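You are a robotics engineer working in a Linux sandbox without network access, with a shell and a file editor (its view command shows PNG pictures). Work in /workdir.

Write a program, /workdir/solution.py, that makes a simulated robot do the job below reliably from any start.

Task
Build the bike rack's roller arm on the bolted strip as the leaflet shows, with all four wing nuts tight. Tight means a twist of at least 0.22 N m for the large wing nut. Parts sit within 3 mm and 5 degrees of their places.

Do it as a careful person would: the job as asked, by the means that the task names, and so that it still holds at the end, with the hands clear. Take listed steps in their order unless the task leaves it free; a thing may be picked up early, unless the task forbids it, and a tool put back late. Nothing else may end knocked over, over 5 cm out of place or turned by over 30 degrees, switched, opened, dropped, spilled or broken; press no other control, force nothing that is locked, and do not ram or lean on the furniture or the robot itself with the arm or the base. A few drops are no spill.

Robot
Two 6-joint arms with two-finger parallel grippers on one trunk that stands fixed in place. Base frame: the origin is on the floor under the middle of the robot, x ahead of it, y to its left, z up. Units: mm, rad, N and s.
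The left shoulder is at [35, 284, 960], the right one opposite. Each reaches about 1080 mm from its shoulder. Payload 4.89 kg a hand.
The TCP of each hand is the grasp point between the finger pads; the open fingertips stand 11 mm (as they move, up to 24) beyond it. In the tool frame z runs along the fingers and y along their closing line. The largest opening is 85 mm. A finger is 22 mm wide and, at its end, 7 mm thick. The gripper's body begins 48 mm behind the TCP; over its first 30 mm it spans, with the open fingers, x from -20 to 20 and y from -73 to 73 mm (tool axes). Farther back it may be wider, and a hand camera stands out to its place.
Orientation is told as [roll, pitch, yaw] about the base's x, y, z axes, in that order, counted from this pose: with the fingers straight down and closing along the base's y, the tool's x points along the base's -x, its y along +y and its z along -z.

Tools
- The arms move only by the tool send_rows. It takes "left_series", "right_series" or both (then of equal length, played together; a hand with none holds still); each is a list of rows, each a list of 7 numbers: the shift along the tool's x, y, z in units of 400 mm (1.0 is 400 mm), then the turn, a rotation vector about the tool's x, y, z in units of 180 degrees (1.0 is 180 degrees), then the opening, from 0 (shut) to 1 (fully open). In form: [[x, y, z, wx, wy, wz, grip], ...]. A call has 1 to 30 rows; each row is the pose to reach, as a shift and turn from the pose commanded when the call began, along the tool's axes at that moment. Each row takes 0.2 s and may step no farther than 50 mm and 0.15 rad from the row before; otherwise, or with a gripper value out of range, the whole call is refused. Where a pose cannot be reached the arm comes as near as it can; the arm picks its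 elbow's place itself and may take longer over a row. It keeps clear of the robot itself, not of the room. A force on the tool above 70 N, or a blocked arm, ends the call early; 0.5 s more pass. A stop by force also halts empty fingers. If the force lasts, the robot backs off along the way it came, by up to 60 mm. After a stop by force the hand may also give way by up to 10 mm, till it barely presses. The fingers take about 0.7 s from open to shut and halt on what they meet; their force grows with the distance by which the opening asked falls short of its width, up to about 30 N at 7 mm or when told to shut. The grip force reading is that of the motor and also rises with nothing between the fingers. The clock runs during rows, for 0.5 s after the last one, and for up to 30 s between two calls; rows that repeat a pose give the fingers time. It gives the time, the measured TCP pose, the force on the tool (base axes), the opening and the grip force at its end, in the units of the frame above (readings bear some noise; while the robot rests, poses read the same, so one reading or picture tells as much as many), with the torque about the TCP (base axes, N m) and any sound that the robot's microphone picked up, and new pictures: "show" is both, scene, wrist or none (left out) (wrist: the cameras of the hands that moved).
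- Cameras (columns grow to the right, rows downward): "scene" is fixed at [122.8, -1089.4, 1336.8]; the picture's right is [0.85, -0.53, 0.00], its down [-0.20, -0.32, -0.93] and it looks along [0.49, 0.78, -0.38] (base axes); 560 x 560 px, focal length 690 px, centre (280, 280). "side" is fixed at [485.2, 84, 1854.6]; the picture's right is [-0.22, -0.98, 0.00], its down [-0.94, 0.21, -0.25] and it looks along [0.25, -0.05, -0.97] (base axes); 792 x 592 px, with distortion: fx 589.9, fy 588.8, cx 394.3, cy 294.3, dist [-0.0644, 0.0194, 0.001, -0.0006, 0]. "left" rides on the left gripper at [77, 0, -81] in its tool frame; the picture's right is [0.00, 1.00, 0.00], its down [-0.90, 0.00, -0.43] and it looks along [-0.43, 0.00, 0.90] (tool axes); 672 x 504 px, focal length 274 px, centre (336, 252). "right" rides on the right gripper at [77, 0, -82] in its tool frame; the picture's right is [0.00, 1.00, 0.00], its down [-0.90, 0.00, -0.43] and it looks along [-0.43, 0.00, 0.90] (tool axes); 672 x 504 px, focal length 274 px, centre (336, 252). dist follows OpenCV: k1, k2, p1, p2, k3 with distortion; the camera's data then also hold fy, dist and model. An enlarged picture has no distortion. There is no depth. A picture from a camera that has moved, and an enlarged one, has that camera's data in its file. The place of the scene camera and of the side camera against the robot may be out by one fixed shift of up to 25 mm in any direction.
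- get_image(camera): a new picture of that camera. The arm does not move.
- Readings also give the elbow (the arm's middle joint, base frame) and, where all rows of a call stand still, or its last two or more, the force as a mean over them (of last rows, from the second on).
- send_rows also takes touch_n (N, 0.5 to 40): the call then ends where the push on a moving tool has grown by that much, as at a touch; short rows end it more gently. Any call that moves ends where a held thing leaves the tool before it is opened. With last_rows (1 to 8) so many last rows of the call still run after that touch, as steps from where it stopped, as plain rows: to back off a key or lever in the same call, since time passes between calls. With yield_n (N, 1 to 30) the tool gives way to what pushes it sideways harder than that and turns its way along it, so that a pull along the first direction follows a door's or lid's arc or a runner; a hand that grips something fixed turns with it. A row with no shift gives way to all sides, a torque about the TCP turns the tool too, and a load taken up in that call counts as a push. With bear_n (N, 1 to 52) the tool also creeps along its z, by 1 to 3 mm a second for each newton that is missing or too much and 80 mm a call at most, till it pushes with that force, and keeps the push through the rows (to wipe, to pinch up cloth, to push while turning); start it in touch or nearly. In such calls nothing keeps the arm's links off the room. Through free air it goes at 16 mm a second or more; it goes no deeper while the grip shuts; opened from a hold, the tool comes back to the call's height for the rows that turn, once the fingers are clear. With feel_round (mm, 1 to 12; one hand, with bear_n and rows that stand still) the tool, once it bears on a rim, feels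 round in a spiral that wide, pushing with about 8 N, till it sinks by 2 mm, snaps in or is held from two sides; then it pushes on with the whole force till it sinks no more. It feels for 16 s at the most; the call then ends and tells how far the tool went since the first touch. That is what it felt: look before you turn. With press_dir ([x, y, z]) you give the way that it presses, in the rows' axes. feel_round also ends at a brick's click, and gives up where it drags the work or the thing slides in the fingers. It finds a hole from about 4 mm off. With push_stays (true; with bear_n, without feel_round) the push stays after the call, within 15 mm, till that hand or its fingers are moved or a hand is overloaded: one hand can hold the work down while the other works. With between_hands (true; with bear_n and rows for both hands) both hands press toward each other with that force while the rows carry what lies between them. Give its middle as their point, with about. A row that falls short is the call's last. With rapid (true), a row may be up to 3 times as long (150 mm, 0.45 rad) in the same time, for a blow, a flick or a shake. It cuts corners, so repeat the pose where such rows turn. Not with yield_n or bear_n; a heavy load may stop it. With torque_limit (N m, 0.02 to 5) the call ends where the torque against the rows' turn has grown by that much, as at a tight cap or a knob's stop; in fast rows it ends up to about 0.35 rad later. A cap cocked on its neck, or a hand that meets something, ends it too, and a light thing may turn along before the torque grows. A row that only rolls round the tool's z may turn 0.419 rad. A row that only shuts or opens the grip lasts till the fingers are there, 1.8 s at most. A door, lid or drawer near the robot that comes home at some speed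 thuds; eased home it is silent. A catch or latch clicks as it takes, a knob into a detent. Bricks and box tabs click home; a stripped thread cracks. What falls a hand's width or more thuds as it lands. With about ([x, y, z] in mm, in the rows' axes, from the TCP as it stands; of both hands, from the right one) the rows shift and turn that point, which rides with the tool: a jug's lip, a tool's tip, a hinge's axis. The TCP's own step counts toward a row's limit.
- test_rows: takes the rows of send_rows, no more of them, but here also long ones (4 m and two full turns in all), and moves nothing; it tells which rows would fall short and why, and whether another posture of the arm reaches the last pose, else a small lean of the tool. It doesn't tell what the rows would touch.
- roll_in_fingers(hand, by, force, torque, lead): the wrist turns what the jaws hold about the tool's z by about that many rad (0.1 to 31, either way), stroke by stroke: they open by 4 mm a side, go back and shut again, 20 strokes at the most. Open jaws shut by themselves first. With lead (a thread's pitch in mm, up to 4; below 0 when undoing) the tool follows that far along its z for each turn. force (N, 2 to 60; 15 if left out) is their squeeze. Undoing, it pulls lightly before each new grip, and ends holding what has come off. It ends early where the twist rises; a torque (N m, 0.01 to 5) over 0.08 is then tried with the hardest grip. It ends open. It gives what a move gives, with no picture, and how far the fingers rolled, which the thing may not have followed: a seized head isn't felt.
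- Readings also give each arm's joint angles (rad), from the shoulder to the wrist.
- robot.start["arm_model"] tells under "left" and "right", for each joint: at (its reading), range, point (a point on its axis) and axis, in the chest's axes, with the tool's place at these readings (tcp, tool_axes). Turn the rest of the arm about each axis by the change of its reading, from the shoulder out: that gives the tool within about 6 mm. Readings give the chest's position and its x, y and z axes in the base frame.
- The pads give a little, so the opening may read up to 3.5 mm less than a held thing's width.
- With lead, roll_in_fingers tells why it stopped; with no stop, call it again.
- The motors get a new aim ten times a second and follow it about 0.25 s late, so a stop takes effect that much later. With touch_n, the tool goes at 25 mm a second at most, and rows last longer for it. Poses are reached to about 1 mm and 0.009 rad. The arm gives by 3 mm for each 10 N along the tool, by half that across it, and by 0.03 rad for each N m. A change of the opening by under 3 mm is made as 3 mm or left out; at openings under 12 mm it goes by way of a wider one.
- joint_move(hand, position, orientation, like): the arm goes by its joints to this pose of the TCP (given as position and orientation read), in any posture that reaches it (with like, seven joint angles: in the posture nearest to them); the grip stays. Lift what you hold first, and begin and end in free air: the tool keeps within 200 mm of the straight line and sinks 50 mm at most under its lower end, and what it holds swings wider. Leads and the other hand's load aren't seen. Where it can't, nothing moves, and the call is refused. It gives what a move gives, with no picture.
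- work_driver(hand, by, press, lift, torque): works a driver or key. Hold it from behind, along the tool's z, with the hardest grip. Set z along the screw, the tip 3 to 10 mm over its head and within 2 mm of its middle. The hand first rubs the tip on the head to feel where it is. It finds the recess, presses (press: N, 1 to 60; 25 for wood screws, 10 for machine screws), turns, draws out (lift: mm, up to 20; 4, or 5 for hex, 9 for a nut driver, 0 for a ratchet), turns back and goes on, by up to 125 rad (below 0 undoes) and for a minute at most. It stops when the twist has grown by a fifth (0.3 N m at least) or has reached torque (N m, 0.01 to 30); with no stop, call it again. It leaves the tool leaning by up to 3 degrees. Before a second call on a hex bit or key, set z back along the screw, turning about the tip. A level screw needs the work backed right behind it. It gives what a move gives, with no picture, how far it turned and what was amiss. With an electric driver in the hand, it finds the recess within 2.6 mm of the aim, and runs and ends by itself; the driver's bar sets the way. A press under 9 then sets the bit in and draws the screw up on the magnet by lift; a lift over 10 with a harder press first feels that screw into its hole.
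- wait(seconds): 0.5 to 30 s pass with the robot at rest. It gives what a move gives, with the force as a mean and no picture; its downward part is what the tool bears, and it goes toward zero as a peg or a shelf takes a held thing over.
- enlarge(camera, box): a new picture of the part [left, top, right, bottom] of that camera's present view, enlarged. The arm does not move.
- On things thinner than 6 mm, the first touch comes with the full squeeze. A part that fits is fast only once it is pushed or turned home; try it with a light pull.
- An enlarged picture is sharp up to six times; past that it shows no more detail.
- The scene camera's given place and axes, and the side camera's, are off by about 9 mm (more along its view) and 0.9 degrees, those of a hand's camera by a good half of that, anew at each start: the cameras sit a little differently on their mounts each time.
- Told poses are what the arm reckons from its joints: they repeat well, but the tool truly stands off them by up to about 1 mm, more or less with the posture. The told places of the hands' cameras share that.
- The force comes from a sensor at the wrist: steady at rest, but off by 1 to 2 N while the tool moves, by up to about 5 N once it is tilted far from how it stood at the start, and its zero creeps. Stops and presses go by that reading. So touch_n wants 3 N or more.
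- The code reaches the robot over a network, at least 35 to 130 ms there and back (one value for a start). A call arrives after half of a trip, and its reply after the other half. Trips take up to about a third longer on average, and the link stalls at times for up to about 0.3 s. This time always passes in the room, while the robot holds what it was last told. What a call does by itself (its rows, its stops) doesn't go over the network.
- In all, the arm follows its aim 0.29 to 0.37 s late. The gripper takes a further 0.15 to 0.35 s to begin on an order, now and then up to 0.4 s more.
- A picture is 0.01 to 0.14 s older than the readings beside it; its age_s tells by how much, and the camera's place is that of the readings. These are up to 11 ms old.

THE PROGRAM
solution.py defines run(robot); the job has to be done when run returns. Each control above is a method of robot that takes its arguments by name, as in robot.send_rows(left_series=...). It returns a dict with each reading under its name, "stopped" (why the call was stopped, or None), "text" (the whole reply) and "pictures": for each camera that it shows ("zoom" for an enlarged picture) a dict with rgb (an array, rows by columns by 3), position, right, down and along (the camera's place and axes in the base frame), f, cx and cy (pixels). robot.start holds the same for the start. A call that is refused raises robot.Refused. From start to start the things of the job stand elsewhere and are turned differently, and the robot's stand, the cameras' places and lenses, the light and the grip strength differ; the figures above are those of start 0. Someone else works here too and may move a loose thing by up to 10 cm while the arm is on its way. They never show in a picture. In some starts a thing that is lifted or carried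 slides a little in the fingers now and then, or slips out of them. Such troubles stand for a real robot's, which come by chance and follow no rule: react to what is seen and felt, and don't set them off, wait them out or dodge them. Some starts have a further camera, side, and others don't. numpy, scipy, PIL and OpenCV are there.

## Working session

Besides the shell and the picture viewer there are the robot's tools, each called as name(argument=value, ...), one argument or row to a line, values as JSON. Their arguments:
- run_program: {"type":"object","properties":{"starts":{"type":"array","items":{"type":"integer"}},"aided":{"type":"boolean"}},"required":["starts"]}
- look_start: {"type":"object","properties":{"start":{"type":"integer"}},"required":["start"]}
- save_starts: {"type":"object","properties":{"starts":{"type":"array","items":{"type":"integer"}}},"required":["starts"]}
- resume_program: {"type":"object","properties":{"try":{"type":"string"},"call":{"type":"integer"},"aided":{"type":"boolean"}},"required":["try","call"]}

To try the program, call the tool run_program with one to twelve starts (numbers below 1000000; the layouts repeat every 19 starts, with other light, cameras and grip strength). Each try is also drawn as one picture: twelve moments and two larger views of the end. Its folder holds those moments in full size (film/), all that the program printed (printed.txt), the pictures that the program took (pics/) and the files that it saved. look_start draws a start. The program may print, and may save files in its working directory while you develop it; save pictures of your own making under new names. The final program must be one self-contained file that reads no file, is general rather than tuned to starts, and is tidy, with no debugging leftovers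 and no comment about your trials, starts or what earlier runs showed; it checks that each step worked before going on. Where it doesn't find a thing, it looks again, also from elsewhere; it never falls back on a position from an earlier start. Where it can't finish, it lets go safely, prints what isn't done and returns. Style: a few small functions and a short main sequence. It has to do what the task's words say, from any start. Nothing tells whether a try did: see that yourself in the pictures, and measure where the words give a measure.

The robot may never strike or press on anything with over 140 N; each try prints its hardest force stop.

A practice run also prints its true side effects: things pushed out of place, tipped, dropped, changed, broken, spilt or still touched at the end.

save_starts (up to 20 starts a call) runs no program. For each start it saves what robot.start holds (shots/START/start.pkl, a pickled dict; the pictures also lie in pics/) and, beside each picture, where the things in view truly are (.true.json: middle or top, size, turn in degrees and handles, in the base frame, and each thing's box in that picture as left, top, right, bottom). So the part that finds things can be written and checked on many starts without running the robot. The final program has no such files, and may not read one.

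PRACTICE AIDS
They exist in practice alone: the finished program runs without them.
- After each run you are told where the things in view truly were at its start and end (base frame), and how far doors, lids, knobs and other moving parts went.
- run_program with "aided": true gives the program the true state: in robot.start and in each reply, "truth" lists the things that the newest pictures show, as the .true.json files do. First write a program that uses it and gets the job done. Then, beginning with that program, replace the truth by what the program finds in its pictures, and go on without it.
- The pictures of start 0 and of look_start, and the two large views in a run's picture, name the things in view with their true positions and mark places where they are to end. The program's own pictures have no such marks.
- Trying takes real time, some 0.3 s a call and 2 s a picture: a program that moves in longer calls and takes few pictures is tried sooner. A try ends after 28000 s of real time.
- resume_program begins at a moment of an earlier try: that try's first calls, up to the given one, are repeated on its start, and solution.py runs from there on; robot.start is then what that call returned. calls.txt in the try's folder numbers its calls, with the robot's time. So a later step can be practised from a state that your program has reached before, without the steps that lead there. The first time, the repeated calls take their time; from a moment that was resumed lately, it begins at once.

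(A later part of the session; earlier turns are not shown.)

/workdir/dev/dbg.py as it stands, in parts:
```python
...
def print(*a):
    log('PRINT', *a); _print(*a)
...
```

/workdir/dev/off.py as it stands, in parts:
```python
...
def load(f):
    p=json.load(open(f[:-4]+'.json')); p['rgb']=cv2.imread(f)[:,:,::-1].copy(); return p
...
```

```bash
cd /workdir; cat src/2_edges.py; cat dev/rp.py dev/c6.py dev/p6.py dev/p7.py
```

```text
# ---------------------------------------------------------------- shapes

def ring(radius, n=40, at=(0, 0)):
    a = (np.arange(n) + 0.5) * 2 * np.pi / n
    return np.c_[np.cos(a), np.sin(a)] * radius + at


def rectangle(dx, dy, at=(0, 0)):
    return np.array([[dx, -dy], [dx, dy], [-dx, dy], [-dx, -dy]], float) + at


def outward(outline):
    """An anticlockwise outline in the plane z = 0, and the normals of its sides."""
    flat = np.c_[outline, np.zeros(len(outline))]
    return flat, unit(np.cross(np.roll(flat, -1, 0) - flat, Z))


class Solid:
    """A convex body."""

    def __init__(self, corners, normals):
        self.corners, self.normals, self.offsets = corners, normals, (corners @ normals.T).max(0)
        self.centre = corners.mean(0)
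        self.radius = norm(corners - self.centre, axis=1).max()

    def at(self, T):
        return Solid(apply(T, self.corners), self.normals @ T[:3, :3].T)

    def hides(self, points, eye, margin):
        """Which points lie behind the body, grown by margin, as seen from eye."""
        rate, room = (eye - points) @ self.normals.T, self.offsets + margin - points @ self.normals.T
        t = room / np.where(abs(rate) < 1e-9, 1e-9, rate)
        return np.where(rate < 0, t, 0).max(1).clip(0) < np.where(rate >= 0, t, 1).min(1)


def prism(outline, z0, z1):
    flat, normals = outward(outline)
    return Solid(np.vstack([flat + z0 * Z, flat + z1 * Z]), np.vstack([normals, Z, -Z]))


def box(xs, ys, zs):
    return prism(rectangle(np.ptp(xs) / 2, np.ptp(ys) / 2, (np.mean(xs), np.mean(ys))), *zs)


class Shape:
    """A body made of prisms: points along its edges, and its convex pieces."""

    def __init__(self, step=1.5):
        self.step, self.solids = step, []
        self.edges = np.zeros((0, 13))  # point, stretch of edge, both faces' normals, seen only in outline

    def edge(self, a, b, n1, n2, T=np.eye(4), smooth=False):
        n = max(1, round(norm(b - a) / self.step))
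        points = apply(T, a + (b - a) * (np.arange(n)[:, None] + 0.5) / n)
        rest = np.r_[T[:3, :3] @ (b - a) / n, T[:3, :3] @ n1, T[:3, :3] @ n2, smooth]
        self.edges = np.vstack([self.edges, np.c_[points, np.tile(rest, (n, 1))]])

    def add(self, outline, z0, z1, T=np.eye(4), pieces=None, bevel=0.0):
        flat, normals = outward(outline)
        top, bottom = (z1 - bevel) * Z, (z0 + bevel) * Z
        for a, b, n, before in zip(flat, np.roll(flat, -1, 0), normals, np.roll(normals, 1, 0)):
            self.edge(a + top, b + top, n, Z, T)
            self.edge(a + bottom, b + bottom, n, -Z, T)
            self.edge(a + bottom, a + top, n, before, T, smooth=True)
        self.solids += [prism(piece, z0, z1).at(T) for piece in pieces or [outline]]
        return self

    def drill(self, radius, z0, z1, places=((0, 0),)):
        for place in places:
            rim = outward(ring(radius, 24, place))[0]
            for a, b in zip(rim, np.roll(rim, -1, 0)):
                self.edge(a + z1 * Z, b + z1 * Z, Z, Z)
                self.edge(a + z0 * Z, b + z0 * Z, -Z, -Z)
        return self

    def at(self, T):
        return [solid.at(T) for solid in self.solids]

    @cached_property
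    def points(self):
        return self.edges[::1 + len(self.edges) // 400, :3]

    @cached_property
    def centre(self):
        return (self.edges[:, :3].min(0) + self.edges[:, :3].max(0)) / 2


# ---------------------------------------------------------------- fitting shapes to pictures

class View:
    """A picture with its camera's pose; screens are the solids known to stand in the way."""

    def __init__(self, picture, T, screens=()):
        self.T, self.screens, self.rgb = T, list(screens), np.asarray(picture["rgb"])[..., :3]
        self.f, self.centre = picture["f"], np.array([picture["cx"], picture["cy"]]) - 0.5
        self.size = np.array(self.rgb.shape[1::-1])
        self.light = cv2.GaussianBlur((self.rgb.astype(np.float32) / 255) ** 2.2, (0, 0), 0.8)
        self.tone = np.sqrt(255 * self.light ** (1 / 2.2) + 8)

    def behind(self, screens, T=None):
        """The same picture with further screens, or as if taken from another pose."""
        view = copy.copy(self)
        view.screens, view.T = self.screens + screens, self.T if T is None else T
        return view

    def project(self, points):
        q = apply(inv(self.T), points)
        return q[..., :2] / np.maximum(q[..., 2:], 1) * self.f + self.centre

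    def inside(self, uv, border=3):
        return ((uv > border) & (uv < self.size - 1 - border)).all(-1)

    def screened(self, points):
        hidden, eye = ~self.inside(self.project(points)), self.T[:3, 3]
        if self.screens:
            towards = np.array([solid.centre for solid in self.screens]) - eye
            grazing = (towards ** 2).sum(1) - np.array([solid.radius + 1 for solid in self.screens]) ** 2
            near = (unit(points - eye) @ towards.T > np.sqrt(grazing.clip(0))).any(0) | (grazing < 0)
            for solid in itertools.compress(self.screens, near):
                hidden |= solid.hides(points, eye, 1.0)
        return hidden

    def visible_edges(self, shape, T):
        """The shape's edge points that can be seen: the points, their pixels, normals and weights.

        The weights add up to 1 if nothing stands in the way."""
        eye, e = apply(inv(T), self.T[:3, 3]), shape.edges
        front1, front2 = (((eye - e[:, :3]) * e[:, k:k + 3]).sum(1) > 0 for k in (6, 9))
        e = e[np.where(e[:, 12] > 0, front1 ^ front2, front1 | front2)]
        if len(shape.solids) > 1:
            e = e[~np.any([solid.hides(e[:, :3], eye, -0.25) for solid in shape.solids], 0)]
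        points = apply(T, e[:, :3])
        uv, seen = self.project(points), ~self.screened(points)
        along = self.project(apply(T, e[:, :3] + 0.1 * e[:, 3:6])) - uv + 1e-9
        length = norm(along, axis=1)
        return e[seen, :3], uv[seen], unit(along[seen, ::-1]) * [1, -1], length[seen] / length.sum()

    def find_edges(self, uv, normal, span):
        """For each edge point the best edge in the picture within span (pixels), and its clearness."""
        s = np.arange(-int(span) - 2, int(span) + 3)
        line = uv[:, None] + s[None, :, None] * normal[:, None]
        profile = sum(sample(self.light, line + k * normal[:, None, ::-1] * [1, -1]) for k in (-2, 0, 2)) / 3
        profile *= 3.6 * (profile.mean(1, keepdims=True) + 0.003) ** -0.77
        slope = norm(profile[:, 2:] - profile[:, :-2], axis=2)
        left, mid, right, s = slope[:, :-2], slope[:, 1:-1], slope[:, 2:], s[2:-2]
        clear = np.where((mid >= left) & (mid > right), mid ** 2 / (mid ** 2 + 0.5 ** 2), 0)
        best = (clear * np.exp(-(s / span) ** 2)).argmax(1)
        a, b, c, clear = (v[np.arange(len(best)), best] for v in (left, mid, right, clear))
        offset = s[best] + np.clip(0.5 * (c - a) / np.maximum(2 * b - a - c, 1e-6), -0.5, 0.5)
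        return uv + offset[:, None] * normal, clear

    def top_view(self, image, frame, xs, ys):
        """The image laid on the frame's plane z = 0, and where it has any content."""
        uv = self.project(apply(frame, np.stack(np.broadcast_arrays(xs[:, None], ys[None], 0.0), -1)))
        return sample(image, uv), self.inside(uv)


def sample(image, uv):
    uv = uv.astype(np.float32)
    return cv2.remap(image, uv[..., 0], uv[..., 1], cv2.INTER_LINEAR, borderMode=cv2.BORDER_REPLICATE)


def blot(image, uv, pen):
    """Blank out the hull of these pixels."""
    hull = cv2.convexHull(np.rint(uv).astype(np.int32))
    cv2.fillConvexPoly(image, hull, 0)
    cv2.polylines(image, [hull], True, 0, pen)


def fit(shape, T, view, slack, axes=np.eye(3), least=0.0, all_round=False):
    """Fit a shape's pose to a view; it may shift (3 x mm) and turn (3 x degrees) by about slack along the axes.

    Gives the pose and the share of the edges in view (of at least so much of all) that the picture bears out.
    With all_round, that share is low unless edges of every direction are borne out."""
    sigma, x = np.r_[slack[:3], np.radians(slack[3:])] + 1e-6, np.zeros(6)
    steps, centre = np.diag([0.1] * 3 + [0.002] * 3), apply(T, shape.centre)
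    scale = view.f / max(apply(inv(view.T), centre)[2], 30)

    def nudged(by):
        R = turn(axes @ by[3:])
        return pose(centre + axes @ by[:3] - R @ centre, R) @ T

    for reach in (3, 2, 1.2, 0.7, 0.5):
        points, uv, normal, weight = view.visible_edges(shape, nudged(x))
        if len(points) < 15:
            return T, 0.0
        found, clear = view.find_edges(uv, normal, max(reach * scale, 1.5))
        e, *moved = (((view.project(apply(nudged(at), points)) - found) * normal).sum(1) / scale
                     for at in (x, *(x + steps)))
        J, dx = (np.array(moved) - e).T / steps.sum(0), np.zeros(6)
        for width in (1, 0.5, 0.3):
            w = clear * weight / weight.mean() / (1 + ((e + J @ dx) / (width * reach)) ** 2) ** 2 / (0.5 * reach) ** 2
            dx = -np.linalg.solve(J.T * w @ J + np.diag(sigma ** -2), J.T * w @ e + x / sigma ** 2)
        x += dx
    support = clear * np.exp(-0.5 * ((e + J @ dx) / max(0.35, 0.9 / scale)) ** 2)
    facing = weight * (ring(1, 24) @ normal.T) ** 4 + 1e-9
    weakest = (facing @ support / facing.sum(1)).min() if all_round else 1
    return nudged(x), min(weight @ support / max(weight.sum(), least), weakest + 0.25)


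def search(shape, guesses, view, radius, keep, ignored=()):
    """Slide each guessed pose sideways by up to radius (mm); gives the poses that match the picture best.

    What is seen of the ignored solids does not count."""
    camera, outline = inv(view.T), apply(guesses[0], shape.points)
    scale = view.f / max(apply(camera, outline.mean(0))[2], 30)
    pixels, margin = view.project(outline), 1.3 * scale * (radius + 25)
    low = np.clip(pixels.min(0) - margin, 0, view.size - 20).astype(int)
    high = np.clip(pixels.max(0) + margin, low + 20, view.size).astype(int)
    step = 1.3 if radius < 12 else max(2.0, radius / 17)
    k = min(1.0, 2 / step / scale)
    tone = cv2.resize(view.tone[low[1]:high[1], low[0]:high[0]], None, fx=k, fy=k, interpolation=cv2.INTER_AREA)
    tone = cv2.GaussianBlur(tone, (0, 0), 0.6)
    g = (cv2.Sobel(tone, cv2.CV_32F, 1, 0) + 1j * cv2.Sobel(tone, cv2.CV_32F, 0, 1)) / 4
    field = (g * g).sum(2) / ((abs(g) ** 2).sum(2) + 0.7 ** 2)  # the edges' doubled directions
    field = np.dstack([field.real, field.imag]).astype(np.float32)
    for solid in ignored:
        blot(field, (view.project(solid.corners) - low + 0.5) * k - 0.5, 3)
    field = cv2.GaussianBlur(field, (0, 0), 1.2)
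    ticks = np.arange(-(radius // step), radius // step + 1) * step
    shifts = np.array([(x, y, 0) for x in ticks for y in ticks if np.hypot(x, y) <= radius + 0.6])
    ranked = []
    for T in guesses:
        points, _, normal, length = view.visible_edges(shape, T)
        if len(points) < 15:
            continue
        some = np.searchsorted(length.cumsum(), np.linspace(0.005, 0.995, 50 + len(points) // 8) * length.sum())
        doubled = (normal[some] @ [1, 1j]) ** 2
        weight = np.exp(3 * (doubled[:, None] / doubled).real).sum(1) ** -0.5  # rare directions count more
        q = (apply(camera @ T, points[some]) + (shifts @ camera[:3, :3].T)[:, None]).astype(np.float32)
        seen = sample(field, (q[..., :2] / q[..., 2:] * view.f + view.centre - low + 0.5) * k - 0.5)
        match = (seen[..., 0] * doubled.real + seen[..., 1] * doubled.imag) @ weight / weight.sum()
        ranked.append((match.max(), shifted(T, shifts[match.argmax()])))
    return [T for _, T in sorted(ranked, key=lambda entry: -entry[0])[:keep]]


def best_fit(shape, guesses, view, radius, slack, keep=3, **options):
    fits = [fit(shape, T, view, slack, **options) for T in search(shape, guesses, view, radius, keep)]
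    return max(fits, key=lambda entry: entry[1], default=(guesses[0], 0.0))


# replay helpers: exec after off.py
exec(open('dev/off.py').read())
_s=open('dev/dbg.py').read()
exec(_s[_s.index('def restore('):_s.index('def dump(')]); exec(_s[_s.index("def states("):_s.index("@wrap('roll')")]); exec(_s[_s.index('def dpose('):_s.index('LAST = {}')])
@lru_cache(None)
def picmap(folder):
    calls=[int(l.split()[0]) for l in open(folder+'/calls.txt') if 'enlarge' in l]
    files=sorted(glob.glob(folder+'/pics/*_zoom.png'),key=lambda f:int(os.path.basename(f).split('_')[0]))
    return dict(zip(calls[len(calls)-len(files):],files))
def pic(folder,call): return load(picmap(folder)[call])
def scene(folder,st):
    b=restore(st,None); arm=b.arms[st.get('side')=='right']
    tool=st['view']@inv(arm.eye)
    return b,arm,View(pic(folder,st['call']),st['view'],arm.fingers(tool))
def wide(folder,last,T,arm):
    P=[pic(folder,c) for c in range(last-3,last+1)]
    a, b, c, d = (np.asarray(tile["rgb"], np.float32)[..., :3] + 1 for tile in P)
    top, bottom = (np.hstack([l, r * np.median(l[:, -2:] / r[:, :2], (0, 1))]) for l, r in ((a, b), (c, d)))
    return View(dict(P[0],rgb=np.vstack([top, bottom * np.median(top[-2:] / bottom[:2], (0, 1))])),T,arm.fingers(T@inv(arm.eye)))
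exec(open('dev/rp.py').read())
f=sys.argv[1]; S=[s for s in states('runs/'+f) if s['tag']=='fill']; b=restore(S[16],None)
print(b.frame[:3,3],b.strip[:3,3],[(a.shoulder,a.length,a.offset,a.wrist,a.hand,a.shift) for a in b.arms])
R=b.relief(); g=grasps('nut')[0]
for seat in SEATS[16:]:
    for arm in b.arms:
        tools=b.strip@seat.T@turns(24)@g.T
        print(seat.T[1,3],arm.side,'spare',arm.spare_reach(tools)[0].round(1),arm.spare_reach(shifted(tools,13*Z))[0].round(1),arm.spare_reach(shifted(tools,30*Z))[0].round(1),'mount',best_mount(b,arm,g,inv(g.T),seat,R).cost)
seat=SEATS[16]
for p in b.loose:
    if p.kind=='nut':
        R=b.relief(p); near=(p.centre+2*apply(b.strip,seat.T[:3,3]))/3
        print(apply(inv(b.frame),p.centre).round(),[(apply(inv(b.frame),goals[0][:3,3]).round()[:2].tolist(),round(c),plan_direct(b,Part('nut',goals[0]),seat,R).cost) for goals,c in resting_goals(b,p,near,resting_turns('nut')[0])])
# plan coverage for dropped parts: p6.py folder seed seats...
exec(open('dev/rp.py').read())
S=[s for s in states('runs/'+sys.argv[1]) if s['tag']=='fill']; rng=np.random.default_rng(int(sys.argv[2]))
def dropped(bench,kind):
    shape=SHAPE[kind]; rel=bench.relief()
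    while 1:
        mode=rng.choice(['flat','side','lean','top'])
        if mode=='side' and kind not in SIDES or mode=='lean' and kind not in('flange','washer'): continue
        xy=[rng.uniform(-120,75),rng.uniform(-260,260),0]
        R=turn(Z,rng.uniform(0,360))@turn(Y,90*(mode=='side' or mode=='top' and kind=='nut'))
        if mode=='lean':
            s=rng.choice([-1,1]); t=rng.uniform(25,80) if kind=='flange' else rng.uniform(45,80); R=turn(Y,s*t); r=shape.points[:,0].max()
            foot=19+min(15/np.tan(np.radians(t)),2*r*np.cos(np.radians(t)))
            T=pose([s*(foot-r*np.cos(np.radians(t))),rng.uniform(-110,110),r*np.sin(np.radians(t))],R); T=bench.frame@T
            P=apply(T,shape.points)
            if Relief(bench.frame,bench.things()+bench.bolts()).headroom(P)>-1: return mode+'%.0f'%t,T
            continue
        T=resting_at(shape,pose(R=R),apply(bench.frame,xy))
        if mode=='top':
            h=-rel.headroom(apply(bench.frame,[xy]),-8); T=shifted(T,h*Z)
            if h<14 or abs(bench.ground(np.inf).headroom(apply(bench.frame,[xy]))+h)>1: continue
            mode+='%.0f'%h
        if rel.headroom(apply(T,shape.points))>-0.5: return mode,T
for i in map(int,sys.argv[3:]):
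  for rep in range(6):
    bench=restore(S[i],None); seat=SEATS[i]; kind=seat.kind
    bench.loose=[p for p in bench.loose if p.kind!=kind]; mode,T=dropped(bench,kind); part=Part(kind,T,0.7); bench.loose.append(part)
    s='%d %s %s %s:'%(i,kind,mode,apply(inv(bench.frame),part.centre).round()[:2]); t0=time.time()
    for k in range(4):
        pl=plan_for(bench,seat)
        if not pl.part: s+=' BLOCKED'; break
        if pl.grasp is None: s+=' SHOVE%s'%(pl.goals-pl.tool)[:2,3].round(); part.T=shifted(part.T,(pl.goals-pl.tool)[:3,3]*0.9); part.T=bench.ground().rested(part.shape,part.T,part.centre+1000*Z); continue
        s+=' %s%.0f/t%.0f/w%.0f/o%.0f'%(pl.arm.side[0],pl.cost,tilt_of(pl.tool),pl.grasp.width,pl.opening-pl.grasp.width)
        if pl.goals is None: break
        pc=best_place(pl.arm,pl.grasp,inv(pl.grasp.T),pl.goals,bench.relief(part)); T=pc.tool@inv(pl.grasp.T)
        s+='>t%.0f,p%.0f'%(tilt_of(pc.tool),np.degrees(np.arccos(T[2,2].clip(-1,1))))
        T=rests_near(Part(kind,T))[0]; part.T=bench.ground().rested(part.shape,T,T[:3,3]+1000*Z); part.moves+=1
    print(s,'%.0fs'%(time.time()-t0),flush=True)
# p7.py folder:call ... : what is loose there, and plans
exec(open('dev/rp.py').read())
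for a in sys.argv[1:]:
    f,c=a.split(':'); S=states('runs/'+f); st=[s for s in S if s['call']<=int(c)][-1]; b=restore(st,None); seat=SEATS[min(len(b.mounted),19)]
    print(a,st['tag'],st['call'],'frame',b.frame[:3,3].round(),'seat',seat.kind,'clutter',[apply(inv(b.frame),c.centre)[:2].round().astype(int).tolist() for c in b.clutter])
    for p in b.loose:
        if p.kind!=seat.kind: continue
        t=time.time(); R=b.relief(p); P=all_picks(b,p,R); d=plan_direct(b,p,seat,R); r=plan_relay(b,p,seat,R)
        print('  ',p.kind,apply(inv(b.frame),p.centre).round(1),'axis',p.T[:3,2],'share %.2f'%p.share,len(p.misses),'picks',[(q.arm.side[0],round(q.cost),round(q.grasp.width)) for q in P[:6]],'direct %.0f relay %.0f'%(d.cost,r.cost),'%.1fs'%(time.time()-t))
```

```bash
cd /workdir; grep -h "picked True" runs/02[345]*/log.txt | awk '{print $8, $6}' | sort -n | awk '{k=$1; a[k]=a[k]" "$2; n[k]++; if(!(k in mn)||$2<mn[k])mn[k]=$2; if($2>mx[k])mx[k]=$2} END{for(k in a)print k,n[k],mn[k],mx[k]}' | sort -n; grep -h "shut" runs/02[345]*/log.txt | awk '$4<9' | head -20; grep -h "lined up" -B14 runs/025_start121/log.txt runs/025_start130/log.txt | cut -c1-200; cat dev/s5.py | head -40
```

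```text
11.70 27 10.80 11.20
16.50 57 16.60 17.20
24 125 22.70 24.10
34.50 56 33.10 35.20
37 98 36.60 38.90
38 17 38.00 39.60
39.80 62 39.70 40.50
40.30 30 40.30 42.00
50 107 48.30 50.20
 360  736.7    shut 7.60 F [ 0.4 -0.7  1.3]
 373  762.9    shut 7.60 F [-0.5  0.6  6. ]
 541 1028.3    shut 7.20 F [ 0.2 -0.7  1.5]
 555 1052.6    shut 7.60 F [ 0.7 -0.2 -0.4]
 568 1071.0    shut 7.60 F [0.2 0.4 1. ]
 581 1089.9    shut 7.60 F [ 0.8  0.1 -0.2]
 594 1109.8    shut 7.60 F [ 2.4 -0.6  2. ]
 611 1150.8    shut 7.90 F [-0.8 -1.9  5.5]
 302  627.1    shut 0.00 F [-3.9 -1.6  1.8]
 328  673.4    shut 0.00 F [-2.2 -0.7  0.5]
 726 2118.3    shut 0.00 F [-1.   0.   1.2]
 771 2261.2    shut 0.00 F [-2.4  1.5  3.9]
 802 2389.3    shut 0.00 F [-1.5  0.3  1. ]
 290  698.2    shut 0.00 F [-0.7  0.8  0.3]
  27   79.3    feel touch left [ 0.4  0.  49.2] F [-0.1 -0.2  1.3] 
  28   81.2    feel touch left [ 0.4  0.1 49.2] F [-0.6 -0.3  1.2] 
  29   83.3    feel touch left [-0.  -0.1 49.2] F [-0.1  0.   0.9] 
  30   85.2    feel touch left [-0.2 -0.2 49.2] F [-0.1 -0.2  0.9] 
  31   90.3    feel free left [-0.1  0.4  0.8] F [-0.1  1.   2.8] 
  33   91.8   seated 1.1 0.79 d[-0.  -0.   1.1] a[ 0.1 -0.2 -0. ]
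  33   91.8 === seat 1 flange [-141.5   15. ] cpu 38 17:39:20
  33   91.8 pick flange left cost 32 tilt 13 twist 12 open 64 grasp 2 
  36   97.7   locate flange 26 0.67 d[ 0.5 -0.5 -0.6] a[-2.6  2.6  2. ] at [-54.7 303.3   3.3] r0 e89
  37  102.1    feel free left [-0.5 -0.1 -0.1] F [-0.2  0.   0.1] 
  38  102.1   locate flange 7 0.59 d[-0.1 -0.3  0.6] a[0.  0.4 3.4] at [-54.8 303.1   3.9] r0 e89
  39  103.4    settle 1 [ 0.4 -0.3 -0.6] 0.14
  40  105.8    shut 50.00 F [-0.2  0.   0.7]
  40  105.8   picked True w 50.00 of 50
  40  105.8 PRINT Trying again: the flange could not be lined up with its bolt.
--
  94  231.3   picked True w 49.60 of 50
  96  236.1   hold True tight 0.82 broad 0.82 d[-0.1  0.   0.1] a[-0.2 -0.1  0. ] w 49.60
  96  236.1   bolts 0.93 d[-0.9 -1.1  0.1] a[-0.  0.  0.] total d[-0.1 -0.4  0.3] a[-0.  0.  0.]
  98  238.8    settle 1 [-0.  -0.3 -0. ] 0.10
  99  243.3    feel free left [0.5 0.4 1.4] F [-1.2 -0.1  3.7] 
 101  244.9   seated 0.4 0.87 d[0.1 0.4 0.4] a[ 0.  -0.1  0. ]
 101  244.9 === seat 5 flange [-141.5   83. ] cpu 37 17:42:09
 101  244.9 pick flange left cost 42 tilt 29 twist -4 open 64 grasp 4 
 104  250.6   locate flange 26 0.85 d[ 1.5 -0.5  1.6] a[ 0.3  0.5 -0.8] at [-119.9  451.2    5.2] r0 e89
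 105  254.8    feel free left [0.5 0.2 0. ] F [-0.4 -0.8  1.8] 
 106  254.8   locate flange 7 0.88 d[-0.1 -0.1 -0. ] a[ 0.1  0.2 -0.8] at [-120.   451.2    5.2] r0 e90
 107  256.0    settle 1 [-0.9 -0.4  0.1] 0.54
 108  258.1    shut 50.00 F [ 0.  -0.2  1.3]
 108  258.1   picked True w 50.00 of 50
 108  258.1 PRINT Trying again: the flange could not be lined up with its bolt.
# all real slips: where from, where the hand was, where found
exec(open('dev/rp.py').read())
for f in sorted(glob.glob('runs/02[145]_start*')):
    if not os.path.exists(f+'/log.txt'): continue
    lines=[l.split() for l in open(f+'/log.txt') if l.split() and l.split()[0].isdigit()]
    slips=[int(w[0]) for w in lines if 'left the fingers' in ' '.join(w)]
    lifts=sum(1 for w in lines if w[2:4]==['picked','True'])
    if not slips: print(f[5:],'lifts',lifts,'none'); continue
    print(f[5:],'lifts',lifts)
    S=states(f); L=[l.split() for l in open(f+'/calls.txt')]; t={int(w[0]):float(w[1]) for w in L if w[0].isdigit()}
    for c in slips:
        pk=[w for w in lines if w[2:4]==['picked','True'] and int(w[0])<=c][-1]
        pre=[s for s in S if s['call']<=int(pk[0]) and s['tag']=='locate'][-1]; k,T=pre['loose'][pre['index']][:2]; F=inv(pre['frame'])
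        p0=apply(F,apply(T,SHAPE[k].centre))
        nxt=[s for s in S if s['call']>c and s['tag'] in('locate','fill')]
        old=[apply(F,apply(q[1],SHAPE[k].centre)) for i,q in enumerate(pre['loose']) if q[0]==k and i!=pre['index']]
        new=[(apply(F,apply(q[1],SHAPE[k].centre)),tilt_of(q[1]),q[2]) for q in (nxt[0]['loose'] if nxt else []) if q[0]==k]
        new=[n for n in new if all(norm(n[0]-o)>12 for o in old)]
        print('   ',c,k,'w',pk[7],'calls',c-int(pk[0]),'after %.1f s'%(t[c]-t[int(pk[0])]),'last call %.1f'%(t[c]-t[c-1]),'from',p0.round(),'found',[((n[0]-p0).round().tolist(),round(n[1]),round(float(n[2]),2)) for n in new])
```

save_starts(
  starts=[1910,1929,1948,1967,1986,2005,2024,2043,2062,2081,2100,2119],
)

```text
shots/1910: start.pkl, pics/000_scene.true.json, pics/000_right.true.json, pics/000_left.true.json, pics/000_side.true.json
shots/1929: start.pkl, pics/000_scene.true.json, pics/000_right.true.json, pics/000_left.true.json, pics/000_side.true.json
shots/1948: start.pkl, pics/000_scene.true.json, pics/000_right.true.json, pics/000_left.true.json, pics/000_side.true.json
shots/1967: start.pkl, pics/000_scene.true.json, pics/000_right.true.json, pics/000_left.true.json, pics/000_side.true.json
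shots/1986: start.pkl, pics/000_scene.true.json, pics/000_right.true.json, pics/000_left.true.json, pics/000_side.true.json
shots/2005: start.pkl, pics/000_scene.true.json, pics/000_right.true.json, pics/000_left.true.json, pics/000_side.true.json
shots/2024: start.pkl, pics/000_scene.true.json, pics/000_right.true.json, pics/000_left.true.json, pics/000_side.true.json
shots/2043: start.pkl, pics/000_scene.true.json, pics/000_right.true.json, pics/000_left.true.json, pics/000_side.true.json
shots/2062: start.pkl, pics/000_scene.true.json, pics/000_right.true.json, pics/000_left.true.json, pics/000_side.true.json
shots/2081: start.pkl, pics/000_scene.true.json, pics/000_right.true.json, pics/000_left.true.json, pics/000_side.true.json
shots/2100: start.pkl, pics/000_scene.true.json, pics/000_right.true.json, pics/000_left.true.json, pics/000_side.true.json
shots/2119: start.pkl, pics/000_scene.true.json, pics/000_right.true.json, pics/000_left.true.json, pics/000_side.true.json
```

```bash
cd /workdir; python3 - <<'E'
import json,glob
for s in [10,1910,1929,1948,1967,1986,2005,2024,2043,2062,2081,2100,2119]:
    for f in glob.glob(f'shots/{s}/pics/000_scene.true.json'):
        d=json.load(open(f)); things=d if isinstance(d,list) else d.get('things',d)
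        if s==10: print(str(things)[:600])
        print(s,[(t.get('name'),t.get('middle') or t.get('top')) for t in things if 'cover' in t.get('name','')])
E
```

```text
[{'name': 'tyre flange', 'centre': [751.0, 414.0, 756.0], 'size': [50.0, 50.0, 8.0], 'yaw': -117.0, 'tilt': 0, 'foot_top_z': [752.0, 760.0], 'box': [154, 253, 173, 262]}, {'name': 'tyre flange', 'centre': [920.0, 433.0, 756.0], 'size': [50.0, 50.0, 8.0], 'yaw': 150.0, 'tilt': 0, 'foot_top_z': [752.0, 760.0], 'box': [208, 241, 224, 249]}, {'name': 'oiled roller', 'centre': [795.0, 64.0, 782.0], 'size': [35.0, 33.0, 60.0], 'yaw': 36.0, 'tilt': 0, 'foot_top_z': [752.0, 812.0], 'box': [237, 272, 253, 303]}, {'name': 'tyre flange', 'centre': [706.0, 310.0, 756.0], 'size': [50.0, 50.0, 8.0], 'yaw': 
10 [('cover strip', None)]
1910 [('cover strip', None)]
1929 [('cover strip', None)]
1948 [('cover strip', None)]
1967 [('cover strip', None)]
1986 [('cover strip', None)]
2005 [('cover strip', None)]
2024 [('cover strip', None)]
2043 [('cover strip', None)]
2062 [('cover strip', None)]
2081 [('cover strip', None)]
2100 [('cover strip', None)]
2119 [('cover strip', None)]
```

```bash
cd /workdir; python3 - <<'E'
import json,glob
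for s in [10,1910,1929,1948,1967,1986,2005,2024,2043,2062,2081,2100,2119]:
    for f in glob.glob(f'shots/{s}/pics/000_scene.true.json'):
        d=json.load(open(f)); things=d if isinstance(d,list) else d.get('things',d)
        print(s,[(t.get('centre'),t['yaw']) for t in things if 'cover' in t.get('name','')])
E
grep -h "PRINT" runs/025_start124/log.txt | cut -c1-150 | head -30
```

```text
10 [([970.0, -15.0, 771.0], -90.0)]
1910 [([970.0, -15.0, 771.0], -90.0)]
1929 [([970.0, -15.0, 771.0], -90.0)]
1948 [([970.0, -15.0, 771.0], -90.0)]
1967 [([970.0, -15.0, 771.0], -90.0)]
1986 [([970.0, -15.0, 771.0], -90.0)]
2005 [([970.0, -15.0, 771.0], -90.0)]
2024 [([970.0, -15.0, 771.0], -90.0)]
2043 [([970.0, -15.0, 771.0], -90.0)]
2062 [([970.0, -15.0, 771.0], -90.0)]
2081 [([970.0, -15.0, 771.0], -90.0)]
2100 [([970.0, -15.0, 771.0], -90.0)]
2119 [([970.0, -15.0, 771.0], -90.0)]
 345  805.4 PRINT Trying again: the nut left the fingers.
 425 1022.4 PRINT Trying again: the nut left the fingers.
 627 1498.7 PRINT Trying again: the nut left the fingers.
 681 1609.8 PRINT Not done: no nut could be put on. Still to do: nut, nut, nut, nut.
```

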